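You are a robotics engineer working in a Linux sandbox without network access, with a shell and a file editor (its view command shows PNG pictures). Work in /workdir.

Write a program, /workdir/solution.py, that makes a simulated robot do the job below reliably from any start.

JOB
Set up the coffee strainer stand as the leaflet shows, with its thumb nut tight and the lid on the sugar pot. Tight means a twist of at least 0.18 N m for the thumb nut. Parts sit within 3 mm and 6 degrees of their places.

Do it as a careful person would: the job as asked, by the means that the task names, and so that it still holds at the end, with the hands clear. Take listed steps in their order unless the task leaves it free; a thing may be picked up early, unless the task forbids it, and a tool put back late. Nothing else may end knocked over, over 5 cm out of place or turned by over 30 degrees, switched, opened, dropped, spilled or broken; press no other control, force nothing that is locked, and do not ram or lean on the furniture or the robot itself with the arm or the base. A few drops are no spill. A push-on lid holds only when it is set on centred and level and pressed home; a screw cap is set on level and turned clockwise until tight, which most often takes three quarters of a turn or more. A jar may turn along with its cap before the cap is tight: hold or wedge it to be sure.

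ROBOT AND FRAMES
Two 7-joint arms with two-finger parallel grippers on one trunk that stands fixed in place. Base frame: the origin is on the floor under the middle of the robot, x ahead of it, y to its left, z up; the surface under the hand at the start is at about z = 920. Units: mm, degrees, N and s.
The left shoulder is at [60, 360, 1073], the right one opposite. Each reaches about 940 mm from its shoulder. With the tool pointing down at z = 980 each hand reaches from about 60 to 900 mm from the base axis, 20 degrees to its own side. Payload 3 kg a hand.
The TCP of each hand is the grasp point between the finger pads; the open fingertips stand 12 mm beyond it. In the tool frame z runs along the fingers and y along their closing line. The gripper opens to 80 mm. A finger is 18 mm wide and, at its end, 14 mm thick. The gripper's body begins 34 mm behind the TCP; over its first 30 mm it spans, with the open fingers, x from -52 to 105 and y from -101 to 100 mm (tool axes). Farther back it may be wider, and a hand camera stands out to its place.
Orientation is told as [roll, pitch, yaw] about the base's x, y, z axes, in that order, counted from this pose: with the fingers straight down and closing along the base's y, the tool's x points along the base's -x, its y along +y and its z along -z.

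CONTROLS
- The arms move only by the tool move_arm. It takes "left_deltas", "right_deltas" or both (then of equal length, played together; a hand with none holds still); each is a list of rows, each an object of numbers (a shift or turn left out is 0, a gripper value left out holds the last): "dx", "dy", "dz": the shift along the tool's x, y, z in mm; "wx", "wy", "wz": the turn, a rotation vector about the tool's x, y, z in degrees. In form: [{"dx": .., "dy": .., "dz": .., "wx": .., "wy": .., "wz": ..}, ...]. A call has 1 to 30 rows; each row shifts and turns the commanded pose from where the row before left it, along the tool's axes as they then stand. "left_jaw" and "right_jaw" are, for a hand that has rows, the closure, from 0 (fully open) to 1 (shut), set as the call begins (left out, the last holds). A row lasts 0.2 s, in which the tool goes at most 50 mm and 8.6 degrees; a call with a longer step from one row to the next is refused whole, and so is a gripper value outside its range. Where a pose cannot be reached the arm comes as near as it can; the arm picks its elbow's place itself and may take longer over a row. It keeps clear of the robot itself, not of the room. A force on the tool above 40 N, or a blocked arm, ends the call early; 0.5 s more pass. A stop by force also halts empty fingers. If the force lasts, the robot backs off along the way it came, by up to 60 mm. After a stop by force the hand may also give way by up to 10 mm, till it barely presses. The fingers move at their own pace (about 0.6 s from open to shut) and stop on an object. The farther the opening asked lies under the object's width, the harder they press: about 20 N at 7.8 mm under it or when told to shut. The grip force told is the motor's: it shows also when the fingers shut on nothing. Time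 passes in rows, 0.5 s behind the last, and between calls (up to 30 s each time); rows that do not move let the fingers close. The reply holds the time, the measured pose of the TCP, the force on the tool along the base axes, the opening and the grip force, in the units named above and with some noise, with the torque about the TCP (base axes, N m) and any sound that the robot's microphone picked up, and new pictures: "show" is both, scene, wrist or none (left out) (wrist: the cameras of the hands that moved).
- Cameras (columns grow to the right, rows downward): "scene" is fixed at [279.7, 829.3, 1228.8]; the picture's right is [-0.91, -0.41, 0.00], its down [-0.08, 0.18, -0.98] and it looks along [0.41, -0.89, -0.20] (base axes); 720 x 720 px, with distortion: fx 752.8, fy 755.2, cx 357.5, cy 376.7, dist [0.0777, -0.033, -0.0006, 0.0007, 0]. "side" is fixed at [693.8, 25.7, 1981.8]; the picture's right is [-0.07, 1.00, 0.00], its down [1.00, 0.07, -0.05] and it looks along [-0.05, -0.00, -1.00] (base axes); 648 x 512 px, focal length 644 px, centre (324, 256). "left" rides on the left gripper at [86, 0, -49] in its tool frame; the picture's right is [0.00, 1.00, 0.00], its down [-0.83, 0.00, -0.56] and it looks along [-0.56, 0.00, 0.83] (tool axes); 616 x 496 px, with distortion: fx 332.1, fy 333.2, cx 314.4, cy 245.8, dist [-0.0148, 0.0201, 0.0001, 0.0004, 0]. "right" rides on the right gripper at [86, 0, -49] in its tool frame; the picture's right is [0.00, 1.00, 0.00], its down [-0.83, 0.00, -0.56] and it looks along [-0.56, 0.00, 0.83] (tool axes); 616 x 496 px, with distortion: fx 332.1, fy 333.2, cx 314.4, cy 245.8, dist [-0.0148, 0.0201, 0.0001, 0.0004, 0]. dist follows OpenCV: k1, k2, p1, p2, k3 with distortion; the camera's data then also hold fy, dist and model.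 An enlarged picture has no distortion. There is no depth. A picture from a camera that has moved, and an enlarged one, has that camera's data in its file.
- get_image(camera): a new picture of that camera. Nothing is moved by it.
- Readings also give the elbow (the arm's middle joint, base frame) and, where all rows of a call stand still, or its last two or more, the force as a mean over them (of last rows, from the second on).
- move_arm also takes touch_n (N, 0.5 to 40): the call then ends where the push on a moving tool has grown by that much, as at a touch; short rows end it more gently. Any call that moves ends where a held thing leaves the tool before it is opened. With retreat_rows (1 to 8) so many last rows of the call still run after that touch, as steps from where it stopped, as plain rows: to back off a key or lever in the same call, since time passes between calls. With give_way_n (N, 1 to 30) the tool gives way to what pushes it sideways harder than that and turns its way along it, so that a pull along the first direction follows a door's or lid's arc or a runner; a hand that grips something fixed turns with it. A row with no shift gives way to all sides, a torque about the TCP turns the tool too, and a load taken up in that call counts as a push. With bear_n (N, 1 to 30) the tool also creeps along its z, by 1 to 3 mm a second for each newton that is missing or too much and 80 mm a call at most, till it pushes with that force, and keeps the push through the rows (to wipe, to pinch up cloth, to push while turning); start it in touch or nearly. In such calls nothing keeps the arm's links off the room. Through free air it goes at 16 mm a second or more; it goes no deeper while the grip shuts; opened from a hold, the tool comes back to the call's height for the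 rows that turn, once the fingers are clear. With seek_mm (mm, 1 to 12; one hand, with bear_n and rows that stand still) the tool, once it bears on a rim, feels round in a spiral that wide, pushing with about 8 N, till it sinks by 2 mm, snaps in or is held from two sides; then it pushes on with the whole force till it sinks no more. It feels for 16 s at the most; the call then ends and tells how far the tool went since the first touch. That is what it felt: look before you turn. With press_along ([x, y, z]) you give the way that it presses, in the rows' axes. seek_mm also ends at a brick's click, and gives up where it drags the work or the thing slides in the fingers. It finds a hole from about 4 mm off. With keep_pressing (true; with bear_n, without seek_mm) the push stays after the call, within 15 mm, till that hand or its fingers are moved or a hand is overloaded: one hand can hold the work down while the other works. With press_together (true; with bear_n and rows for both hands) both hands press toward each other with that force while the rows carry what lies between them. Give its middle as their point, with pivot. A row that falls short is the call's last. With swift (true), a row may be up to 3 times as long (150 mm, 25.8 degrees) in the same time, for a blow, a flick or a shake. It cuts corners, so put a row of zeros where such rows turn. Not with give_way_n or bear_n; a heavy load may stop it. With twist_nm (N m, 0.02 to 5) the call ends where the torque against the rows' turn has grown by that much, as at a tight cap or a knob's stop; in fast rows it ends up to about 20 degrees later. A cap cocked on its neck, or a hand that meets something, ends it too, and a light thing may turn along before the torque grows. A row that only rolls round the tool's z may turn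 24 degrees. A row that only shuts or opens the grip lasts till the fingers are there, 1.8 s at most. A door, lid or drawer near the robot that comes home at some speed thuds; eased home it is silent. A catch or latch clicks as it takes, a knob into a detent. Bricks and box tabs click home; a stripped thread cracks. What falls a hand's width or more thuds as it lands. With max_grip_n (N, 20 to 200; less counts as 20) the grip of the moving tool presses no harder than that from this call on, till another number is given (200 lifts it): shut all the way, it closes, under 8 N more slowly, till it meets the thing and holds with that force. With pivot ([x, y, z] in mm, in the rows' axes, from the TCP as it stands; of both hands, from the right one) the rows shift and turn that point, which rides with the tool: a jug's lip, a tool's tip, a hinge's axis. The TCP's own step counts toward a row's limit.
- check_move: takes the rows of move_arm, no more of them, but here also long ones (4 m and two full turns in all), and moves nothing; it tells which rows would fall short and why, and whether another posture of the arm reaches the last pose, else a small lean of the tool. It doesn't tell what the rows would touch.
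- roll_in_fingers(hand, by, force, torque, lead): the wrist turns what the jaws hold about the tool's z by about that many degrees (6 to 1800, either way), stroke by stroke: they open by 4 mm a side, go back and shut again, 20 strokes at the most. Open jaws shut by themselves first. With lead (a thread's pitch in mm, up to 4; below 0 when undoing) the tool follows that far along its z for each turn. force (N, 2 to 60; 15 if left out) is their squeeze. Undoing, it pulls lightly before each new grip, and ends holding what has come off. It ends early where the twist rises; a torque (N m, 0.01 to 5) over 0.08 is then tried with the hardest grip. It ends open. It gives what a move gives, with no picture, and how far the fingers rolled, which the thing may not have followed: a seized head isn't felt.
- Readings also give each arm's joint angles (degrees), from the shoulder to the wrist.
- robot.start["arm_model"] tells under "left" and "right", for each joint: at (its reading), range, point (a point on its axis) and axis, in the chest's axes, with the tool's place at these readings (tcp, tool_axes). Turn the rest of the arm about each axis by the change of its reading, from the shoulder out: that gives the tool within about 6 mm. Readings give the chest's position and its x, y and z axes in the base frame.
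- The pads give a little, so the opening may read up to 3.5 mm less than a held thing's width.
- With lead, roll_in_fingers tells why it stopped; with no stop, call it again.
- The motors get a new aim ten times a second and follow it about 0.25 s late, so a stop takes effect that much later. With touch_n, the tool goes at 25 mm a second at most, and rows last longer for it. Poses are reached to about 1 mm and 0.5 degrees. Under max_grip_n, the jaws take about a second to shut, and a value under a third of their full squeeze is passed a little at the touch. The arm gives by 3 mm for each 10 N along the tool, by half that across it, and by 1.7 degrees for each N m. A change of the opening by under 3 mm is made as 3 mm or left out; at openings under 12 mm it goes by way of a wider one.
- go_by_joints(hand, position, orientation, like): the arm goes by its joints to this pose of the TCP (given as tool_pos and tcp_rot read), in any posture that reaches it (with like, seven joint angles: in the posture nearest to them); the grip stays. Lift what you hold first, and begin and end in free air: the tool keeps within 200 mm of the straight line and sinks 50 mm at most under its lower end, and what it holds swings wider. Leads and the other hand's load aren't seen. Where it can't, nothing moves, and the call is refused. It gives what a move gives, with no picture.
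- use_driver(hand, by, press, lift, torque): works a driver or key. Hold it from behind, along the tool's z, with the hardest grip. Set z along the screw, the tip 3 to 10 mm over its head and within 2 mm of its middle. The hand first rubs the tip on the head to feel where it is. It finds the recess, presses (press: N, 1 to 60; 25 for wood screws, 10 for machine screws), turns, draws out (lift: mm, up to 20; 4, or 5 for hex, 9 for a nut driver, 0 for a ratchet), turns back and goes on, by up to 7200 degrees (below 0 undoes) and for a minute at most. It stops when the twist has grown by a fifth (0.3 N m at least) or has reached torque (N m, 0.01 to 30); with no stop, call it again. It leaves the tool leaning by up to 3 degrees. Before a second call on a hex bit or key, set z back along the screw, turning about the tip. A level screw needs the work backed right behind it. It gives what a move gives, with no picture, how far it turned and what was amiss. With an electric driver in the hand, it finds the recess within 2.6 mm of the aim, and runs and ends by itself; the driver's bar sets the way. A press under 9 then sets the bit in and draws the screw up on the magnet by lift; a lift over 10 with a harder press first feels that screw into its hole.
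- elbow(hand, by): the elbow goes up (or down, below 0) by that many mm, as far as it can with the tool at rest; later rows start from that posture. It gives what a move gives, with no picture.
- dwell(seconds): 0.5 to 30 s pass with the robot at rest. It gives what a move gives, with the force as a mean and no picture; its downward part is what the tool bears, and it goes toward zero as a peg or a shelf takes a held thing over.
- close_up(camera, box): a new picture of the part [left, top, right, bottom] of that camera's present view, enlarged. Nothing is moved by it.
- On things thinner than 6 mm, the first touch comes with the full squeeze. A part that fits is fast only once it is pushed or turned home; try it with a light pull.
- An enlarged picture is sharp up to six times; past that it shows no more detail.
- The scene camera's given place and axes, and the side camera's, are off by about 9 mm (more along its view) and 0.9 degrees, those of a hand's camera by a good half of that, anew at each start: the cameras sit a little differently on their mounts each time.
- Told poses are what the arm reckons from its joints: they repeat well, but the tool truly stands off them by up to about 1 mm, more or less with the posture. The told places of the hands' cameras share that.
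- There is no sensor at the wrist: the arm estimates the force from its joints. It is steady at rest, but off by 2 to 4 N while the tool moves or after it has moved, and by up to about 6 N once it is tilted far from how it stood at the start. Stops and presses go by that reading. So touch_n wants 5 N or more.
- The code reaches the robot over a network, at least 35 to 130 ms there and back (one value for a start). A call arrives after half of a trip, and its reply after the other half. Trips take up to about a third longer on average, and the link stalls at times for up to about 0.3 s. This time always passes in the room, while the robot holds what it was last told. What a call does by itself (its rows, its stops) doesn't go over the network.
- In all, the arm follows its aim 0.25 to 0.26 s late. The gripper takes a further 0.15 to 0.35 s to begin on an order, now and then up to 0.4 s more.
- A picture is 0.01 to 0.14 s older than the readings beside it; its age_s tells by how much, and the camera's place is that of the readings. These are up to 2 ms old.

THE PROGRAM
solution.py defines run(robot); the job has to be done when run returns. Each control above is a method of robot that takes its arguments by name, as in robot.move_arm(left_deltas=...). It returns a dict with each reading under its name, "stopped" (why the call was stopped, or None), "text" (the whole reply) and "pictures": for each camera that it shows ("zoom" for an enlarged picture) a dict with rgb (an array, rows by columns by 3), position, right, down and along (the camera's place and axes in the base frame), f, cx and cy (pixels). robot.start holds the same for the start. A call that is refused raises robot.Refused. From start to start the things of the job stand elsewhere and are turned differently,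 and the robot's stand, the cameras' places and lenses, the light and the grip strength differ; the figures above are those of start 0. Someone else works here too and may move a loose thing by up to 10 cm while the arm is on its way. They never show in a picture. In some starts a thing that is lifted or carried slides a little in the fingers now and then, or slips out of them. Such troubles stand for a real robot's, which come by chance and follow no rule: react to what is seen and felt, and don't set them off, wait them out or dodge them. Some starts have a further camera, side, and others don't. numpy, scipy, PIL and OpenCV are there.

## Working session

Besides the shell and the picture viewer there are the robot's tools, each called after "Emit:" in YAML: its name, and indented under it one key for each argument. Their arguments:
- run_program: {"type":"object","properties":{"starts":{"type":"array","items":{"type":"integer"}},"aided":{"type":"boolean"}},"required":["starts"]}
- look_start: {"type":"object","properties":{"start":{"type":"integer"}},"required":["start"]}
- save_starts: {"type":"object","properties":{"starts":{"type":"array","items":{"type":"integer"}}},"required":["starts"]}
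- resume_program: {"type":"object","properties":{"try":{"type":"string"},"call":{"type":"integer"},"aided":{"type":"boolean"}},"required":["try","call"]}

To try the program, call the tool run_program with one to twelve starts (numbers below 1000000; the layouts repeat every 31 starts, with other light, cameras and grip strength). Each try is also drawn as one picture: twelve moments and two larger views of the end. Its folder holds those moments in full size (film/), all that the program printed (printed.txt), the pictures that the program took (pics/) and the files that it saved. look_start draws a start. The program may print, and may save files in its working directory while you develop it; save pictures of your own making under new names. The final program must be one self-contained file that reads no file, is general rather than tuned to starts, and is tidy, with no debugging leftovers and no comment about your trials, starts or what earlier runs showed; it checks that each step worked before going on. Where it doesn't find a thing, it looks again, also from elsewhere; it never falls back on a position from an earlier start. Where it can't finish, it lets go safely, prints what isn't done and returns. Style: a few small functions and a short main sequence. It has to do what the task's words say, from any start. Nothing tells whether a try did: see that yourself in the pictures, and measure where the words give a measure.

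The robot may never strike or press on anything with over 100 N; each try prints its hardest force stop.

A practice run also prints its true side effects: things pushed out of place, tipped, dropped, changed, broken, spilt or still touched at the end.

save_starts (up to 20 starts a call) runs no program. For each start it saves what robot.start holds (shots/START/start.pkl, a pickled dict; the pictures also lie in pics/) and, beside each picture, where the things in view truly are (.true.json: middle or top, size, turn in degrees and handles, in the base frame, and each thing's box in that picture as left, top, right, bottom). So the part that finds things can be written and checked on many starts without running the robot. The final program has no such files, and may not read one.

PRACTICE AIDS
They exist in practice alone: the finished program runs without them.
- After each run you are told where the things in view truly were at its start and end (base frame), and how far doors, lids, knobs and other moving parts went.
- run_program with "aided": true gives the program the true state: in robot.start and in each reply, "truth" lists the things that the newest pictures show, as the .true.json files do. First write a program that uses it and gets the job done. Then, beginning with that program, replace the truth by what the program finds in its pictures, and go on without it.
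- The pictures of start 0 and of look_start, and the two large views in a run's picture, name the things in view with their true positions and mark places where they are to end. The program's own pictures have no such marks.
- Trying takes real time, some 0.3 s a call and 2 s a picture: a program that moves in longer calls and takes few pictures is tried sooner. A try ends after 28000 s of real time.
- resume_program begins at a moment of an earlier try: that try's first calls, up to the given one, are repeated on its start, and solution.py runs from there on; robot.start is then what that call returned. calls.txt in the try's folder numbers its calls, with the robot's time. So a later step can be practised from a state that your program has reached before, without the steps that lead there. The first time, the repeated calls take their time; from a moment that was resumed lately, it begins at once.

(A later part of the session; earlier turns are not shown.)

```bash
cd /workdir; ls; ls dev dev/src; wc -l dev/src/*; cat dev/src/1_geometry.py dev/src/2_things.py
```

```text
dev
pics
runs
shots
solution.py
start0
dev:
base.py
build.sh
cal0.pkl
cal1.pkl
cal16.pkl
col.py
debug.py
e1.py
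e2.py
e3.py
e4.py
e5.py
lib.py
m.png
meas1.py
meas2.py
meas3.py
mont.py
src
sub.py
summ.py
t_cal.py
t_find.py
t_plan.py
vis0.py
x_survey.py

dev/src:
1_geometry.py
2_things.py
3_vision.py
4_arm.py
5_plan.py
6_arm.py
7_job.py
  174 dev/src/1_geometry.py
   41 dev/src/2_things.py
  225 dev/src/3_vision.py
   52 dev/src/4_arm.py
  137 dev/src/5_plan.py
   89 dev/src/6_arm.py
  255 dev/src/7_job.py
  973 total
"""Sets up the coffee strainer stand, with the two hand cameras as its eyes.

Every part has a simple solid model. Parts are found by colour, measured by fitting the model's edges to the
pictures, and looked at again before each grasp, in the hand, and after letting go.
Units: mm, degrees, N. A pose is a 4 x 4 matrix, in the robot's base frame unless a comment says otherwise.
"""
from collections import namedtuple
from itertools import product

import cv2
import numpy as np
from numpy.linalg import inv, norm
from scipy.ndimage import gaussian_filter1d
from scipy.spatial.transform import Rotation


class Trouble(Exception):
    """A step did not go as planned."""


# ---------------------------------------------------------------- poses

EYE = np.eye(4)
DOWN = np.diag([-1., 1, -1, 1])  # the tool with its fingers straight down


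def pose(point=(0, 0, 0), yaw=0, pitch=0, roll=0):
    T = np.eye(4)
    T[:3, :3], T[:3, 3] = Rotation.from_euler('xyz', [roll, pitch, yaw], degrees=True).as_matrix(), point
    return T


def lift(height):
    return pose((0, 0, height))


def nudge(step):
    """The pose for a shift and a rotation vector."""
    T = np.eye(4)
    T[:3, :3], T[:3, 3] = Rotation.from_rotvec(step[3:], degrees=True).as_matrix(), step[:3]
    return T


def step_to(A, B):
    """The shift and rotation vector that lead from A to B, in the axes of A."""
    T = inv(A) @ B
    return np.r_[T[:3, 3], Rotation.from_matrix(T[:3, :3]).as_rotvec(degrees=True)]


def apply(T, points):
    return points @ T[:3, :3].T + T[:3, 3]


def unit(v):
    return v / (norm(v, axis=-1, keepdims=True) + 1e-9)


def wrap(angle):
    return (angle + 180) % 360 - 180


# ---------------------------------------------------------------- solids

CORNERS = np.array([(1, 1), (-1, 1), (-1, -1), (1, -1)])


def spread(length, step):
    """Evenly spaced fractions of a length, at most a step apart."""
    count = int(np.ceil(length / step))
    return (np.arange(count) + .5) / max(count, 1)


class Loft:
    """A rectangle of half sizes `half`, grown by a radius, swept along z: a box, cylinder or cone.

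    `rims` tells which of its two ends have an edge that shows; `cut` makes it a hollow that is open at those ends.
    """

    def __init__(self, z, radius, half=(0, 0), at=EYE, cut=False, rims=(0, 1)):
        self.z, self.radius, self.half = np.array(z, float), np.ones(2) * radius, np.array(half, float)
        self.at, self.back, self.cut, self.rims = at, inv(at), cut, rims
        self.ends = self.z + [50 * (2 * end - 1) * (cut and end in rims) for end in (0, 1)]

    def distance(self, points):
        p = apply(self.back, points)
        q, z = np.abs(p[:, :2]) - self.half, p[:, 2]
        side = norm(np.maximum(q, 0), axis=1) + np.minimum(q.max(1), 0) - np.interp(z, self.z, self.radius)
        end = np.maximum(self.ends[0] - z, z - self.ends[1])
        return np.hypot(np.maximum(side, 0), np.maximum(end, 0)) + np.minimum(np.maximum(side, end), 0)

    def outline(self, level, step):
        """Points round the wall at a fraction of the height, and their outward normals."""
        core, quarters = [], []
        for k, (a, b) in enumerate(zip(CORNERS * self.half, np.roll(CORNERS, -1, 0) * self.half)):
            arc, side = spread(self.radius.max() * np.pi / 2, step), spread(norm(b - a), step)
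            core += [a] * len(arc) + [a + (b - a) * t for t in side]
            quarters += list(k + arc) + [k + 1] * len(side)
        return self.wall(np.array(core), np.array(quarters) * np.pi / 2, level)

    def wall(self, core, angles, level):
        normals = np.c_[np.cos(angles), np.sin(angles), 0 * angles]
        z, radius = (np.interp(level, (0, 1), ends) * np.ones((len(angles), 1)) for ends in (self.z, self.radius))
        return np.c_[core, z] + normals * radius, normals

    def skin(self, step):
        rings = [self.outline(level, step)[0] for level in np.r_[0, spread(np.ptp(self.z), step), 1]]
        sizes = spread(self.half.min() + self.radius.max(), step)
        caps = [ring * (size, size, 1) for ring in (rings[0], rings[-1]) for size in sizes]
        return apply(self.at, np.vstack(rings + caps))

    def edges(self, eye, step):
        """Points on the edges that may show from `eye`, their tangents, and a point beside each adjoining face."""
        found = []
        for end in self.rims:
            points, normals = self.outline(end, step)
            out, up = normals * (-1 if self.cut else 1), np.array([0, 0, 2 * end - 1])
            found.append((points, np.cross((0, 0, 1), normals), points + .7 * out - .3 * up, points + .7 * up - .3 * out))
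        levels = spread(np.ptp(self.z), step)
        for core, angle in [] if self.cut else self.flanks(apply(self.back, eye)):
            (foot, head), (out, _) = self.wall(np.array([core] * 2), np.array([angle] * 2), np.array([[0], [1]]))
            points = foot + (head - foot) * levels[:, None]
            found.append((points, np.tile(unit(head - foot), (len(levels), 1)), points + .7 * out, points + .7 * out))
        points, tangents, *beside = (np.vstack([f[k] for f in found] + [np.zeros((0, 3))]) for k in range(4))
        return apply(self.at, points), tangents @ self.at[:3, :3].T, *(apply(self.at, p) for p in beside)

    def flanks(self, eye):
        """Where the lengthwise edges run: at a box's corners, or where the line of sight grazes a round wall."""
        if self.radius.max() <= 2 and self.half.any():
            return [(c * self.half, np.arctan2(c[1], c[0])) for c in CORNERS]
        radius = self.radius[0] + (eye[2] - self.z[0]) * (self.radius[1] - self.radius[0]) / np.ptp(self.z)
        sights = [(core, eye[:2] - core) for core in np.unique(CORNERS * self.half, axis=0)]
        return [(core, np.arctan2(v[1], v[0]) + side * np.arccos(radius / norm(v)))
                for core, v in sights if abs(radius) < norm(v) for side in (1, -1)]


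def carve(lofts, points):
    """The signed distance of points from the solid that the lofts make up, taken in their order."""
    distance = np.full(len(points), np.inf)
    for loft in lofts:
        distance = np.maximum(distance, -loft.distance(points)) if loft.cut else np.minimum(distance, loft.distance(points))
    return distance


class Thing:
    """A solid whose `painted` lofts have a known colour. It lies in the pose `rest`, and looks alike in `turns` turns."""

    def __init__(self, colour, painted, bare=(), rest=EYE, turns=1):
        self.colour, self.painted, self.lofts = np.array(colour), painted, [*painted, *bare]
        self.rest, self.turns = rest, [pose(yaw=360 * k / turns) for k in range(turns)]
        rough = np.vstack([loft.skin(10) for loft in self.lofts])
        self.low, self.high = rough.min(0) - 1, rough.max(0) + 1
        self.step = max(2, norm(self.high - self.low) / 40)
        self.round = turns > 4
        self.skin = np.vstack([self.surface(loft) for loft in self.lofts if not loft.cut])
        self.patches = [self.surface(loft) for loft in painted if not loft.cut]

    def surface(self, loft):
        points = loft.skin(2 * self.step)
        return points[np.abs(carve(self.lofts, points)) < .3]

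    def distance(self, points, limit):
        """The signed distance of points from the solid, or `limit` if that is less."""
        near = np.all((points > self.low - limit) & (points < self.high + limit), axis=-1)
        distance = np.full(near.shape, float(limit))
        if near.any():
            distance[near] = np.minimum(limit, carve(self.lofts, points[near]))
        return distance

    def edges(self, eye):
        points, tangents, *beside = map(np.vstack, zip(*(loft.edges(eye, self.step) for loft in self.lofts)))
        real = (np.abs(carve(self.lofts, points)) < .3) & np.all([carve(self.lofts, p) > .1 for p in beside], axis=0)
        return points[real], tangents[real]


# ---------------------------------------------------------------- the things of the job

# Ranges of log(R/G), log(G/B) and log(G), each taken relative to the table top.
STONE = (-.3, -.065), (-.12, .2), (-1.5, 1.2)
WOOD = (.15, .7), (.1, .7), (-1.5, 2)
YELLOW = (-.05, .45), (.6, 3), (-1.5, 2)
BLUE = (-3, -.25), (-3, -.22), (-3, 2)
RED = (.3, 3), (-.3, .15), (-1.5, 2)
WHITE = (-.25, .1), (-.2, .3), (.55, 4)

MUG_SPOT, POT_SPOT, POST_SPOT = pose((-40, -24, 0)), pose((60, -15, 0)), pose((-40, 47, 0))
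RING_SPOT = pose((0, -71, 0))

THINGS = {
    'base': Thing(STONE, [Loft((0, 28), 14.4, (90.6, 55.6), rims=(1,)),
                          Loft((24, 28), 29.1, at=MUG_SPOT, cut=True, rims=(1,)),
                          Loft((24, 28), 26.1, at=POT_SPOT, cut=True, rims=(1,)),
                          Loft((7, 28), .25, (8, 8), at=POST_SPOT, cut=True, rims=(1,))]),
    'post': Thing(WOOD, [Loft((0, 21), 1, (7, 7)), Loft((21, 156), 1, (10, 10)), Loft((156, 169), 1, (6, 6))],
                  [Loft((169, 184), 3)], rest=pose((-92, 0, 11), pitch=90), turns=4),
    'mug': Thing(BLUE, [Loft((0, 58), 28, rims=(1,)), Loft((18, 48), 3, at=pose((47, 0, 0)), rims=()),
                        Loft((27, 46), 3, at=pose((0, 0, 16), pitch=90), rims=()),
                        Loft((27, 46), 3, at=pose((0, 0, 50), pitch=90), rims=()),
                        Loft((4, 58), 25.8, cut=True, rims=(1,))]),
    'pot': Thing(YELLOW, [Loft((0, 45.6), 25, rims=(1,)), Loft((25, 45.6), 21.4, cut=True, rims=(1,))], turns=24),
    'lid': Thing(YELLOW, [Loft((0, 7), (18.75, 20.5), rims=()), Loft((7, 10), 25), Loft((10, 13), (25, 7), rims=()),
                          Loft((13, 27), 7, rims=(0,)), Loft((27, 29), (7, 5))], turns=24),
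    'ring arm': Thing(WOOD, [Loft((0, 14), 40, at=RING_SPOT), Loft((0, 14), 1, (15, 33), at=pose((0, -17, 0))),
                             Loft((0, 14), 29, at=RING_SPOT, cut=True), Loft((0, 14), .3, (7, 7), cut=True)],
                      rest=pose((0, 47, 0))),
    'nut': Thing(YELLOW, [Loft((0, 4), 9, rims=()), Loft((4, 15), 13.5), Loft((15, 16), (13.5, 12.5), rims=()),
                          Loft((0, 16), 3.3, cut=True, rims=(1,))], turns=24),
    'strainer': Thing(RED, [Loft((48, 103), 6, at=pose((0, 0, 11), pitch=90))],
                      [Loft((0, 2), 34), Loft((-58, 0), (4, 26), rims=()), Loft((-8, 2), (21, 24.5), cut=True, rims=(1,))],
                      rest=lift(70)),
    'beaker': Thing(WHITE, [Loft((0, 70), 32)]),
    'leaflet': Thing(WHITE, [Loft((0, 24), 1, (209, 3), at=pose((0, 4, -1), roll=-35))],
                     [Loft((0, 322), 1, (209, 3), at=pose((0, 4, -1), roll=-35))]),
}
```

```bash
cd /workdir; cat dev/src/3_vision.py
```

```text
# ---------------------------------------------------------------- seeing

AREA = (300, 1100), (-480, 540)  # the part of the table that is searched, in x and y
FINGER = np.array([(x, y * np.interp(z, (-24, -4), (27.5, 14)), z) for x, y, z in
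                   product(np.linspace(-9.5, 9.5, 5), np.linspace(0, 1, 5), np.linspace(-34, 12, 11))])


def fingers(gap):
    """Points of the two fingers in the tool's frame."""
    return [(FINGER + (0, gap / 2, 0)) * (1, side, 1) for side in (1, -1)]


class Camera:
    """What is learnt about a hand's camera: how it truly sits on its mount, and the table's colour in it."""

    def __init__(self):
        self.mount, self.tint = EYE, None


class View:
    """An undistorted picture from a hand's camera."""

    def __init__(self, picture, camera, tool, gap, table):
        self.camera, self.tool, self.gap, self.told = camera, tool, gap, pose(picture['position'])
        self.told[:3, :3] = Rotation.from_matrix(np.c_[picture['right'], picture['down'], picture['along']]).as_matrix()
        self.lens = np.array([[picture['f'], 0, picture['cx']], [0, picture.get('fy', picture['f']), picture['cy']], [0, 0, 1]])
        size, distortion = picture['rgb'].shape[1::-1], np.array(picture.get('dist', np.zeros(5)))
        maps = cv2.initUndistortRectifyMap(self.lens, distortion, None, self.lens, size, cv2.CV_32FC1)
        rgb = cv2.remap(picture['rgb'], *maps, cv2.INTER_CUBIC, borderMode=cv2.BORDER_REPLICATE).astype(np.float32)
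        self.lab = cv2.cvtColor(rgb / 255, cv2.COLOR_RGB2Lab) * np.float32([1, 1.5, 1.5])
        red, green, blue = np.log(cv2.GaussianBlur(rgb, (0, 0), 1) + 4).transpose(2, 0, 1)
        self.tone = np.dstack([red - green, green - blue, green])
        self.measure_table(table)

    @property
    def pose(self):
        return self.told @ self.camera.mount

    def pixels(self, points, shift=EYE):
        p = apply(inv(self.pose @ shift), points) @ self.lens.T
        return p[:, :2] / np.maximum(p[:, 2:], 1)

    def sample(self, image, points):
        u, v = np.round(self.pixels(points)).astype(int).T
        return image[v.clip(0, image.shape[0] - 1), u.clip(0, image.shape[1] - 1)]

    @property
    def open(self):
        """The pixels that are neither at the border nor covered by a finger."""
        mask = np.ones(self.tone.shape[:2], np.uint8)
        for finger in fingers(self.gap):
            cv2.fillConvexPoly(mask, cv2.convexHull(np.int32(self.pixels(apply(self.tool, finger)))), 0)
        return cv2.erode(mask, np.ones((9, 9)), borderValue=0) > 0

    def measure_table(self, table):
        """Takes the table's brightness from this picture, and its colour from the camera's first one."""
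        points = np.array(list(product(range(400, 850, 10), range(-300, 350, 10), [table])))
        tones = self.sample(self.tone, points)[self.sample(self.open, points)]
        tone = np.median(tones if len(tones) else self.tone[self.open], axis=0)
        if self.camera.tint is None:
            self.camera.tint = tone[:2]
        self.tone -= np.r_[self.camera.tint, tone[2]]

    def coloured(self, thing):
        return (cv2.inRange(self.tone, *thing.colour.T) > 0) & self.open

    def snap(self, points, tangents, reach):
        """For each point of a model's edge: the nearest picture edge across it, its normal, and whether there is one."""
        pixels = self.pixels(points)
        along = unit(self.pixels(points + .1 * tangents) - pixels)
        across, offsets = along[:, ::-1] * (-1, 1), np.arange(-reach - 2, reach + 2.01, .5)
        lines = pixels[:, None] + across[:, None] * offsets[:, None]
        profile = np.mean([cv2.remap(self.lab, np.float32(lines + k * along[:, None]), None, cv2.INTER_LINEAR,
                                     borderMode=cv2.BORDER_REPLICATE) for k in (-1, 0, 1)], axis=0)
        slope = norm(gaussian_filter1d(profile, 1.5, axis=1, order=1), axis=2) * 2
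        before, peak, after, offsets = slope[:, :-2], slope[:, 1:-1], slope[:, 2:], offsets[1:-1]
        merit = peak * ((peak >= before) & (peak > after) & (abs(offsets) <= reach)) * np.exp(-(offsets / reach) ** 2)
        best = np.arange(len(points)), merit.argmax(1)
        fine = .25 * (before - after)[best] / np.minimum((before - 2 * peak + after)[best], -1e-6)
        return pixels + across * (offsets[best[1]] + fine.clip(-.25, .25))[:, None], across, merit[best] > 1.2

    def plan(self, image, height, cell):
        """The image as it falls on the level plane at a height; rows run along y and columns along x."""
        plane = np.array([[cell, 0, AREA[0][0]], [0, cell, AREA[1][0]], [0, 0, height], [0, 0, 1]])
        size = tuple(int((high - low) / cell) for low, high in AREA)
        return cv2.warpPerspective(np.float32(image), self.lens @ inv(self.pose)[:3] @ plane, size,
                                   flags=cv2.INTER_LINEAR | cv2.WARP_INVERSE_MAP)


def colour_guesses(thing, views, floor):
    """Poses in which a thing lying on the floor level covers its colour best, each also the other way round."""
    paint = apply(thing.rest, np.vstack(thing.patches))
    rest = pose((*-paint[:, :2].mean(0), 0)) @ thing.rest
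    radius = norm(paint[:, :2] - paint[:, :2].mean(0), axis=1).max()
    cell, heights = max(1.5, radius / 25), paint[:, 2].min() + np.ptp(paint[:, 2]) * np.array([.2, .5, .8])
    plans = [sum(view.plan(view.coloured(thing), floor + z, cell) for view in views) /
             np.maximum(1, sum(view.plan(view.open, floor + z, cell) for view in views)) for z in heights]
    span = np.arange(-int(radius / cell) - 5, int(radius / cell) + 6) * cell
    grid = np.array(list(product(heights, span, span)))[:, ::-1]
    peaks = []
    for yaw in [0] if thing.round else range(0, 360, 5):
        distance = carve(thing.painted, apply(inv(pose(yaw=yaw) @ rest), grid)).reshape(3, len(span), len(span))
        body, halo = np.float32(distance < cell / 2), np.float32(abs(distance.min(0) - 3 * cell) < 1.5 * cell)
        score = sum(cv2.filter2D(plan, -1, layer) for plan, layer in zip(plans, body)) / body.sum()
        score -= cv2.filter2D(np.min(plans, axis=0), -1, halo) / halo.sum()
        tops = np.argwhere((score > max(.15, .4 * score.max())) & (score == cv2.dilate(score, np.ones((15, 15)))))
        peaks += [(score[row, col], AREA[0][0] + col * cell, AREA[1][0] + row * cell, yaw) for row, col in tops]
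    kept = []
    for _, x, y, yaw in sorted(peaks, reverse=True):
        if len(kept) < 5 and all(np.hypot(x - a, y - b) > radius / 3 or abs(wrap(yaw - c)) > 30 for a, b, c in kept):
            kept.append((x, y, yaw))
    return [pose((x, y, floor), yaw + flip) @ rest for x, y, yaw in kept for flip in ([0] if thing.round else [0, 180])]


def least_misfit(misfit, x, weights, blur, slack):
    """Robust least squares; `slack` tells how far each unknown is expected to be from zero."""
    for _ in range(4):
        error = misfit(x)
        slopes = np.stack([(misfit(x + change) - error) * 1e3 for change in np.eye(len(x)) / 1e3], axis=1)
        trust, prior = weights / (blur ** 2 + error ** 2), 1 / (np.square(slack) + x ** 2)
        x = x - np.linalg.solve(slopes.T * trust @ slopes + np.diag(prior), slopes.T @ (trust * error) + prior * x)
    return x


Fit = namedtuple('Fit', 'pose share mount')  # share: how much of the model's edges the pictures bear out
ON_TABLE = 10, 10, .2, .02, .02, 10          # how far a pose may be off: shifts along and turns about x, y and z
STEADY = 1, 1, .5, .05, .05, .3
LOOSE = 2, 2, 1, 2, 2, 3
IN_HAND = .7, .2, .7, .3, 1.5, .3
MOUNT = 4, 4, 4, .5, .5, .5


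class Scene:
    """Where the things are believed to be."""

    def __init__(self):
        self.table, self.at = 920., {}

    def distance(self, points, limit, without=()):
        """The distance of points from the nearest thing, or `limit` if that is less."""
        distances = [THINGS[name].distance(apply(inv(T), points), limit) for name, T in self.at.items() if name not in without]
        return np.min(distances + [np.full(points.shape[:-1], limit)], axis=0)

    def shown(self, name, T, points, view):
        """Which of a thing's own points the view shows, were the thing in the pose T."""
        points = apply(T, points)
        shown = view.sample(view.open, points)
        sights = view.pose[:3, 3] - points[shown]
        depths = np.minimum(np.r_[1:16, 16:260:4], norm(sights, axis=1)[:, None])
        rays = points[shown, None] + unit(sights)[:, None] * depths[..., None]
        distance = np.minimum(self.distance(rays, 1, [name]), THINGS[name].distance(apply(inv(T), rays), 1))
        shown[shown] = distance.min(1) > -.15
        return shown

    def marks(self, name, T, views):
        """For each view that shows the thing: the view, and the points and tangents of the edges it shows."""
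        marks = []
        for view in views:
            points, tangents = THINGS[name].edges(apply(inv(T), view.pose[:3, 3]))
            shown = self.shown(name, T, points, view)
            if shown.sum() > 10:
                marks.append((view, points[shown], tangents[shown]))
        return marks

    def colour_share(self, name, T, view):
        """How much of the thing's painted patches has its colour in the view; None if that shows too little of them."""
        coloured, shares = cv2.dilate(np.uint8(view.coloured(THINGS[name])), np.ones((5, 5))), []
        for patch in THINGS[name].patches:
            patch = patch[::1 + len(patch) // 150]
            shown = self.shown(name, T, patch, view)
            if shown.mean() > .12:
                shares.append(view.sample(coloured, apply(T, patch[shown])).mean())
        return np.mean(shares) if shares else None

    def fit(self, name, T, views, slack, reach=4, axes=None):
        """Moves the pose T till the model's edges lie on the pictures' edges, which are sought up to `reach` away.

        `slack` holds for the frame `axes` (the base's axes at the thing, if none); six more values free the camera's mount.
        """
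        marks, axes = self.marks(name, T, views), pose(T[:3, 3]) if axes is None else axes
        if not marks:
            return Fit(T, 0, EYE)
        x = np.zeros(len(slack))

        def poses(x):
            return axes @ nudge(x[:6]) @ inv(axes) @ T, nudge(x[6:]) if len(x) > 6 else EYE

        def misfit(x):
            moved, mount = poses(x)
            return np.concatenate([((view.pixels(apply(moved, points), mount) - pixels) * across).sum(1)
                                   for (view, points, _), (pixels, across, _) in zip(marks, snaps)])

        scale = np.median([view.lens[0, 0] / norm(apply(T, points.mean(0)) - view.pose[:3, 3]) for view, points, _ in marks])
        for width in np.geomspace(max(2, reach * scale), 2, 5):
            moved, mount = poses(x)
            seen = [view.pose @ inv(mount) @ inv(view.pose) @ moved for view, _, _ in marks]
            snaps = [view.snap(apply(S, points), tangents @ S[:3, :3].T, width) for S, (view, points, tangents) in zip(seen, marks)]
            weights = np.concatenate([found * min(1, 30 / len(found)) for _, _, found in snaps])
            x = least_misfit(misfit, x, weights, width / 4, slack)
        share = np.mean((weights > 0) & (abs(misfit(x)) < max(.8, .4 * scale)))
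        moved, mount = poses(x)
        return Fit(moved @ pose(yaw=-step_to(T, moved)[5] * THINGS[name].round), share, mount)

    def likeness(self, name, T, views):
        """How well the edges and colours in the views agree with the thing lying about there, from 0 to 1."""
        scores = []
        for view in views:
            fit = self.fit(name, T, [view], ON_TABLE, max(5, THINGS[name].step))
            colour = self.colour_share(name, fit.pose, view)
            if fit.share and colour is not None:
                scores.append(fit.share * colour)
        return np.mean(scores) if scores else 0

    def search(self, name, views):
        """Looks all over the table for a thing, and notes where it is. Tells whether it was found."""
        thing = THINGS[name]
        guesses = [T for T in colour_guesses(thing, views, self.table)
                   if self.distance(apply(T, thing.skin), 1, [name]).min() > -6]
        scores = [self.likeness(name, T, views) for T in guesses]
        if max(scores, default=0) < .42:
            return False
        self.at[name] = self.fit(name, guesses[np.argmax(scores)], views, ON_TABLE, max(5, thing.step)).pose
        return True
```

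```bash
cd /workdir; cat dev/src/4_arm.py dev/src/5_plan.py
```

```text
# ---------------------------------------------------------------- the arms' reach and bulk

SIDE = {'left': 1, 'right': -1}
PAD = lift(4)  # the middle of the finger pads, in the tool's frame
HAND = np.vstack([loft.skin(9) for loft in (
    Loft((-110, -34), (16, 4), (16, 97)),                     # body
    Loft((-85, -47), 1, (11, 44), at=pose((-40, 0, 0))),      # box on its back
    Loft((-78, -46), 1, (15, 12), at=pose((90, 0, 0))),       # camera
    Loft((0, 60), 6, at=pose((30, 0, -100), pitch=58)),       # its bracket
    Loft((-260, -110), 46),                                   # wrist
    Loft((-150, -110), 30, (0, 58)))])


def posture(hand, tools):
    """For poses of the tool, with the elbow up: the strain (over 1 is too near a limit), the wrist's place and its spin."""
    shoulder, (x, y, z, tcp) = np.array([60, 360 * SIDE[hand], 1073]), np.moveaxis(np.array(tools)[..., :3, :], -1, 0)
    forearm = unit(tcp - 207 * z - shoulder)
    for _ in range(6):
        link = unit(np.cross(z, np.cross(forearm, z)))
        wrist = tcp - 207 * z - 88 * link
        reach, out = norm(wrist - shoulder, axis=-1), unit(wrist - shoulder)
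        side = unit(np.cross((0, 0, 1), out))
        dip = np.arccos(((reach ** 2 + 392.8 ** 2 - 326.6 ** 2) / (2 * reach * 392.8)).clip(-1, 1))[..., None] + np.radians(12.1)
        forearm = out * np.cos(dip) - np.cross(out, side) * np.sin(dip)
    bend, swivel = (np.degrees(np.arccos((a * b).sum(-1).clip(-1, 1))) for a, b in ((forearm, z), (np.cross(link, z), side)))
    spin = wrap(np.degrees(np.arctan2(-(link * y).sum(-1), -(link * x).sum(-1))) + 45 * SIDE[hand])
    strains = (reach - 620) / 88, (420 - reach) / 90, (45 - bend) / 30, (swivel - 60) / 45, (abs(spin) - 100) / 45
    return np.max(strains, axis=0).clip(0), wrist, spin


def angles(hand, tool):
    """Yaw, pitch and roll of the tool, with the yaw in the turn that the wrist's range allows."""
    roll, pitch, yaw = Rotation.from_matrix((tool @ DOWN)[:3, :3]).as_euler('xyz', degrees=True)
    near = posture(hand, tool)[2] - 45 * SIDE[hand] + np.degrees(np.arctan2(tool[1, 3] - 360 * SIDE[hand], tool[0, 3] - 60))
    return np.array([near + wrap(yaw - near), pitch, roll])


def line(corners, step):
    """Tool poses along straight lines through corners (x, y, z, yaw, pitch, roll); what is held level stays level."""
    poses = []
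    for a, b in zip(corners, corners[1:]):
        count = int(np.ceil(max(norm((b - a)[:3]) / step, norm((b - a)[3:]) / 6.5, 1e-6)))
        poses += [pose(p[:3], *p[3:]) @ DOWN for p in np.linspace(a, b, count + 1)[1:]]
    return poses


def viewpoint(target, distance, yaw, slope):
    """The tool's pose from which its camera looks at a point, along a yaw and down by a slope."""
    tool = pose(yaw=yaw, pitch=slope - 56) @ DOWN
    return pose(target - apply(tool, np.array([86, 0, -49]) + distance * np.array([-.56, 0, .83]))) @ tool


def bulk(hand, tool, gap):
    """Points of the hand, and the middle of the wrist joint."""
    return apply(tool, np.vstack([HAND, *fingers(gap)])), posture(hand, tool)[1]


def clearance(scene, hand, tool, gap, without=(), load=np.zeros((0, 3))):
    """How far the hand and its load (points in the tool's frame) keep from the things, and from the table."""
    points, wrist = bulk(hand, tool, gap)
    points = np.vstack([points, apply(tool, load)])
    things = min(scene.distance(points, 30, without).min(), scene.distance(wrist[None], 100, without)[0] - 65)
    return things, min(points[:, 2].min(), wrist[2] - 65) - scene.table


# ---------------------------------------------------------------- choosing grips

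Grip = namedtuple('Grip', 'tool width cost')  # the tool's pose in the part's frame
Part = namedtuple('Part', 'support seat depth catch grips')
Plan = namedtuple('Plan', 'cost hand grip goal')
TILTS, HEADINGS = (0, 15, 25, 35, 45, -15, -30), range(0, 360, 15)
STANDOFF = 75


def grip(place, tilt, width, cost=0, roll=0):
    """A grip with the pads at a place, closing along its y. A tilt above 0 raises the camera."""
    return Grip(place @ pose(roll=roll) @ pose(pitch=tilt) @ DOWN @ inv(PAD), width, cost)


def lean(tilt):
    """Upright hands are best, and a raised camera is better than a lowered one."""
    return (tilt / (60 if tilt > 0 else 30)) ** 2


def above(level, tilt):
    """The height of the pads' middle at which the fingertips just clear a level."""
    return level + 2.5 + 8 * np.cos(np.radians(tilt)) + 9.5 * abs(np.sin(np.radians(tilt)))


def round_grips(level, width):
    return [grip(pose((0, 0, above(level, tilt)), yaw), tilt, width, lean(tilt)) for yaw, tilt in product(HEADINGS, TILTS)]


def post_grips():
    """Slanted grips can stand the post up; the others serve to shift it on the table."""
    sides = [pose(yaw=yaw) for yaw in (0, 90, 180, 270)]
    return [grip(side @ pose((11 - above(0, 90 + tilt), 0, z)), tilt, 22, abs(z - 104) / 40 + abs(tilt + 50) / 60)
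            for side, tilt, z in product(sides, (-45, -50, -60), (104, 94, 84))] + \
           [grip(side @ pose((-4, 0, z), pitch=-90) @ pose(yaw=yaw), 0, 22, np.inf)
            for side, yaw, z in product(sides, (0, 180), (88, 70, 106, 55, 120))]


def ring_grips():
    """Grips across the tongue can set the arm on the post; those on the ring's wall serve to shift it."""
    return [grip(pose((0, -8, above(0, tilt)), yaw), tilt, 32, lean(tilt)) for yaw, tilt in product((90, 270), TILTS)] + \
           [grip(RING_SPOT @ pose(yaw=yaw) @ pose((0, 34.5, above(0, tilt)), flip), tilt, 11, np.inf)
            for yaw, flip, tilt in product(range(45, 316, 30), (0, 180), (0, 20, 35))]


def handle_grips():
    return [grip(pose((60, 0, 11), yaw), tilt, 12, lean(tilt) + (roll / 50) ** 2, roll)
            for yaw, tilt, roll in product((0, 180), TILTS, range(-45, 46, 15))]


# In the leaflet's order. `seat` is in the support's frame; a part overlaps its support by `depth`, closely by `catch`.
PARTS = {
    'post': Part('base', POST_SPOT @ lift(7), 21, 21, post_grips()),
    'mug': Part('base', MUG_SPOT @ pose((0, 0, 24), 200), 4, 4, round_grips(33, 56)),
    'pot': Part('base', POT_SPOT @ lift(24), 4, 4, round_grips(20, 50)),
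    'lid': Part('pot', lift(38.6), 7, 7, round_grips(12, 14)),
    'ring arm': Part('post', lift(156), 28, 13, ring_grips()),
    'nut': Part('post', lift(176), 8, 8, round_grips(0, 26.3)),
    'strainer': Part('ring arm', RING_SPOT @ lift(14), 58, 8, handle_grips()),
}


def hover(name):
    """How high a part is lifted before it goes sideways."""
    return PARTS[name].depth + 22


def visit_strain(hand, name, tools):
    """The worst strain at poses of the tool, backed off from them, and with the part lifted."""
    return np.max([posture(hand, T)[0] for T in (tools, tools @ lift(-STANDOFF), lift(hover(name)) @ tools)], axis=0)


def leeway(scene, hand, name, tool, grip):
    """The least clearance of the barely open hand on its way in to a grip; 0 if it would touch anything."""
    gap, least = grip.width + 6, np.inf
    for back in map(lift, (0, -20, -45, -STANDOFF)):
        things, table = clearance(scene, hand, tool @ back, gap, [name])
        part = THINGS[name].distance(bulk(hand, grip.tool @ back, gap)[0], 5).min()
        if min(things, table, part) < 1.5:
            return 0
        least = min(least, things)
    return least


def best_plan(scene, name, start, goal, final=True):
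    """The hand, grip and turn of the goal that bring a part from one pose to another most easily."""
    grips = [grip for grip in PARTS[name].grips if grip.cost < np.inf or not final]
    tools, goals = np.array([grip.tool for grip in grips]), goal @ np.array(THINGS[name].turns)
    options, crowding = [], {}
    for hand in SIDE:
        strains = np.broadcast_arrays(visit_strain(hand, name, start @ tools), visit_strain(hand, name, goals[:, None] @ tools))
        options += [Plan(strains[0][t, g] ** 2 + strains[1][t, g] ** 2 + (grips[g].cost if final else 0), hand, grips[g], goals[t])
                    for t, g in np.argwhere(np.maximum(*strains) < 1)]
    best = Plan(np.inf, None, None, None)
    for plan in sorted(options, key=lambda plan: plan.cost):
        if plan.cost >= best.cost:
            break
        cost = plan.cost
        for tool in start @ plan.grip.tool, plan.goal @ plan.grip.tool:
            key = plan.hand, *np.round(tool, 2).flat
            if key not in crowding:
                room = leeway(scene, plan.hand, name, tool, plan.grip)
                crowding[key] = max(0, 3 / room - .2) if room else np.inf
            cost += crowding[key]
        if cost < best.cost:
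            best = plan._replace(cost=cost)
    return best


def staging_plan(scene, name, goal):
    """A plan that lays a part down on a free spot from which it can be brought to its goal."""
    thing, start, best, lowest = THINGS[name], scene.at[name], None, np.inf
    spots = sorted(product(range(450, 700, 60), range(-240, 400, 60)), key=lambda spot: norm(spot - start[:2, 3]))
    for spot, yaw in product(spots, [0] if thing.round else range(0, 360, 30)):
        stage = pose((*spot, scene.table), yaw) @ thing.rest
        if scene.distance(apply(stage, thing.skin), 30, [name]).min() >= 30:
            onward = best_plan(scene, name, stage, goal).cost
            plan = best_plan(scene, name, start, stage, final=False) if onward < lowest else None
            if plan and plan.cost + onward < lowest:
                best, lowest = plan, plan.cost + onward
        if lowest < 3:
            break
    return best
```

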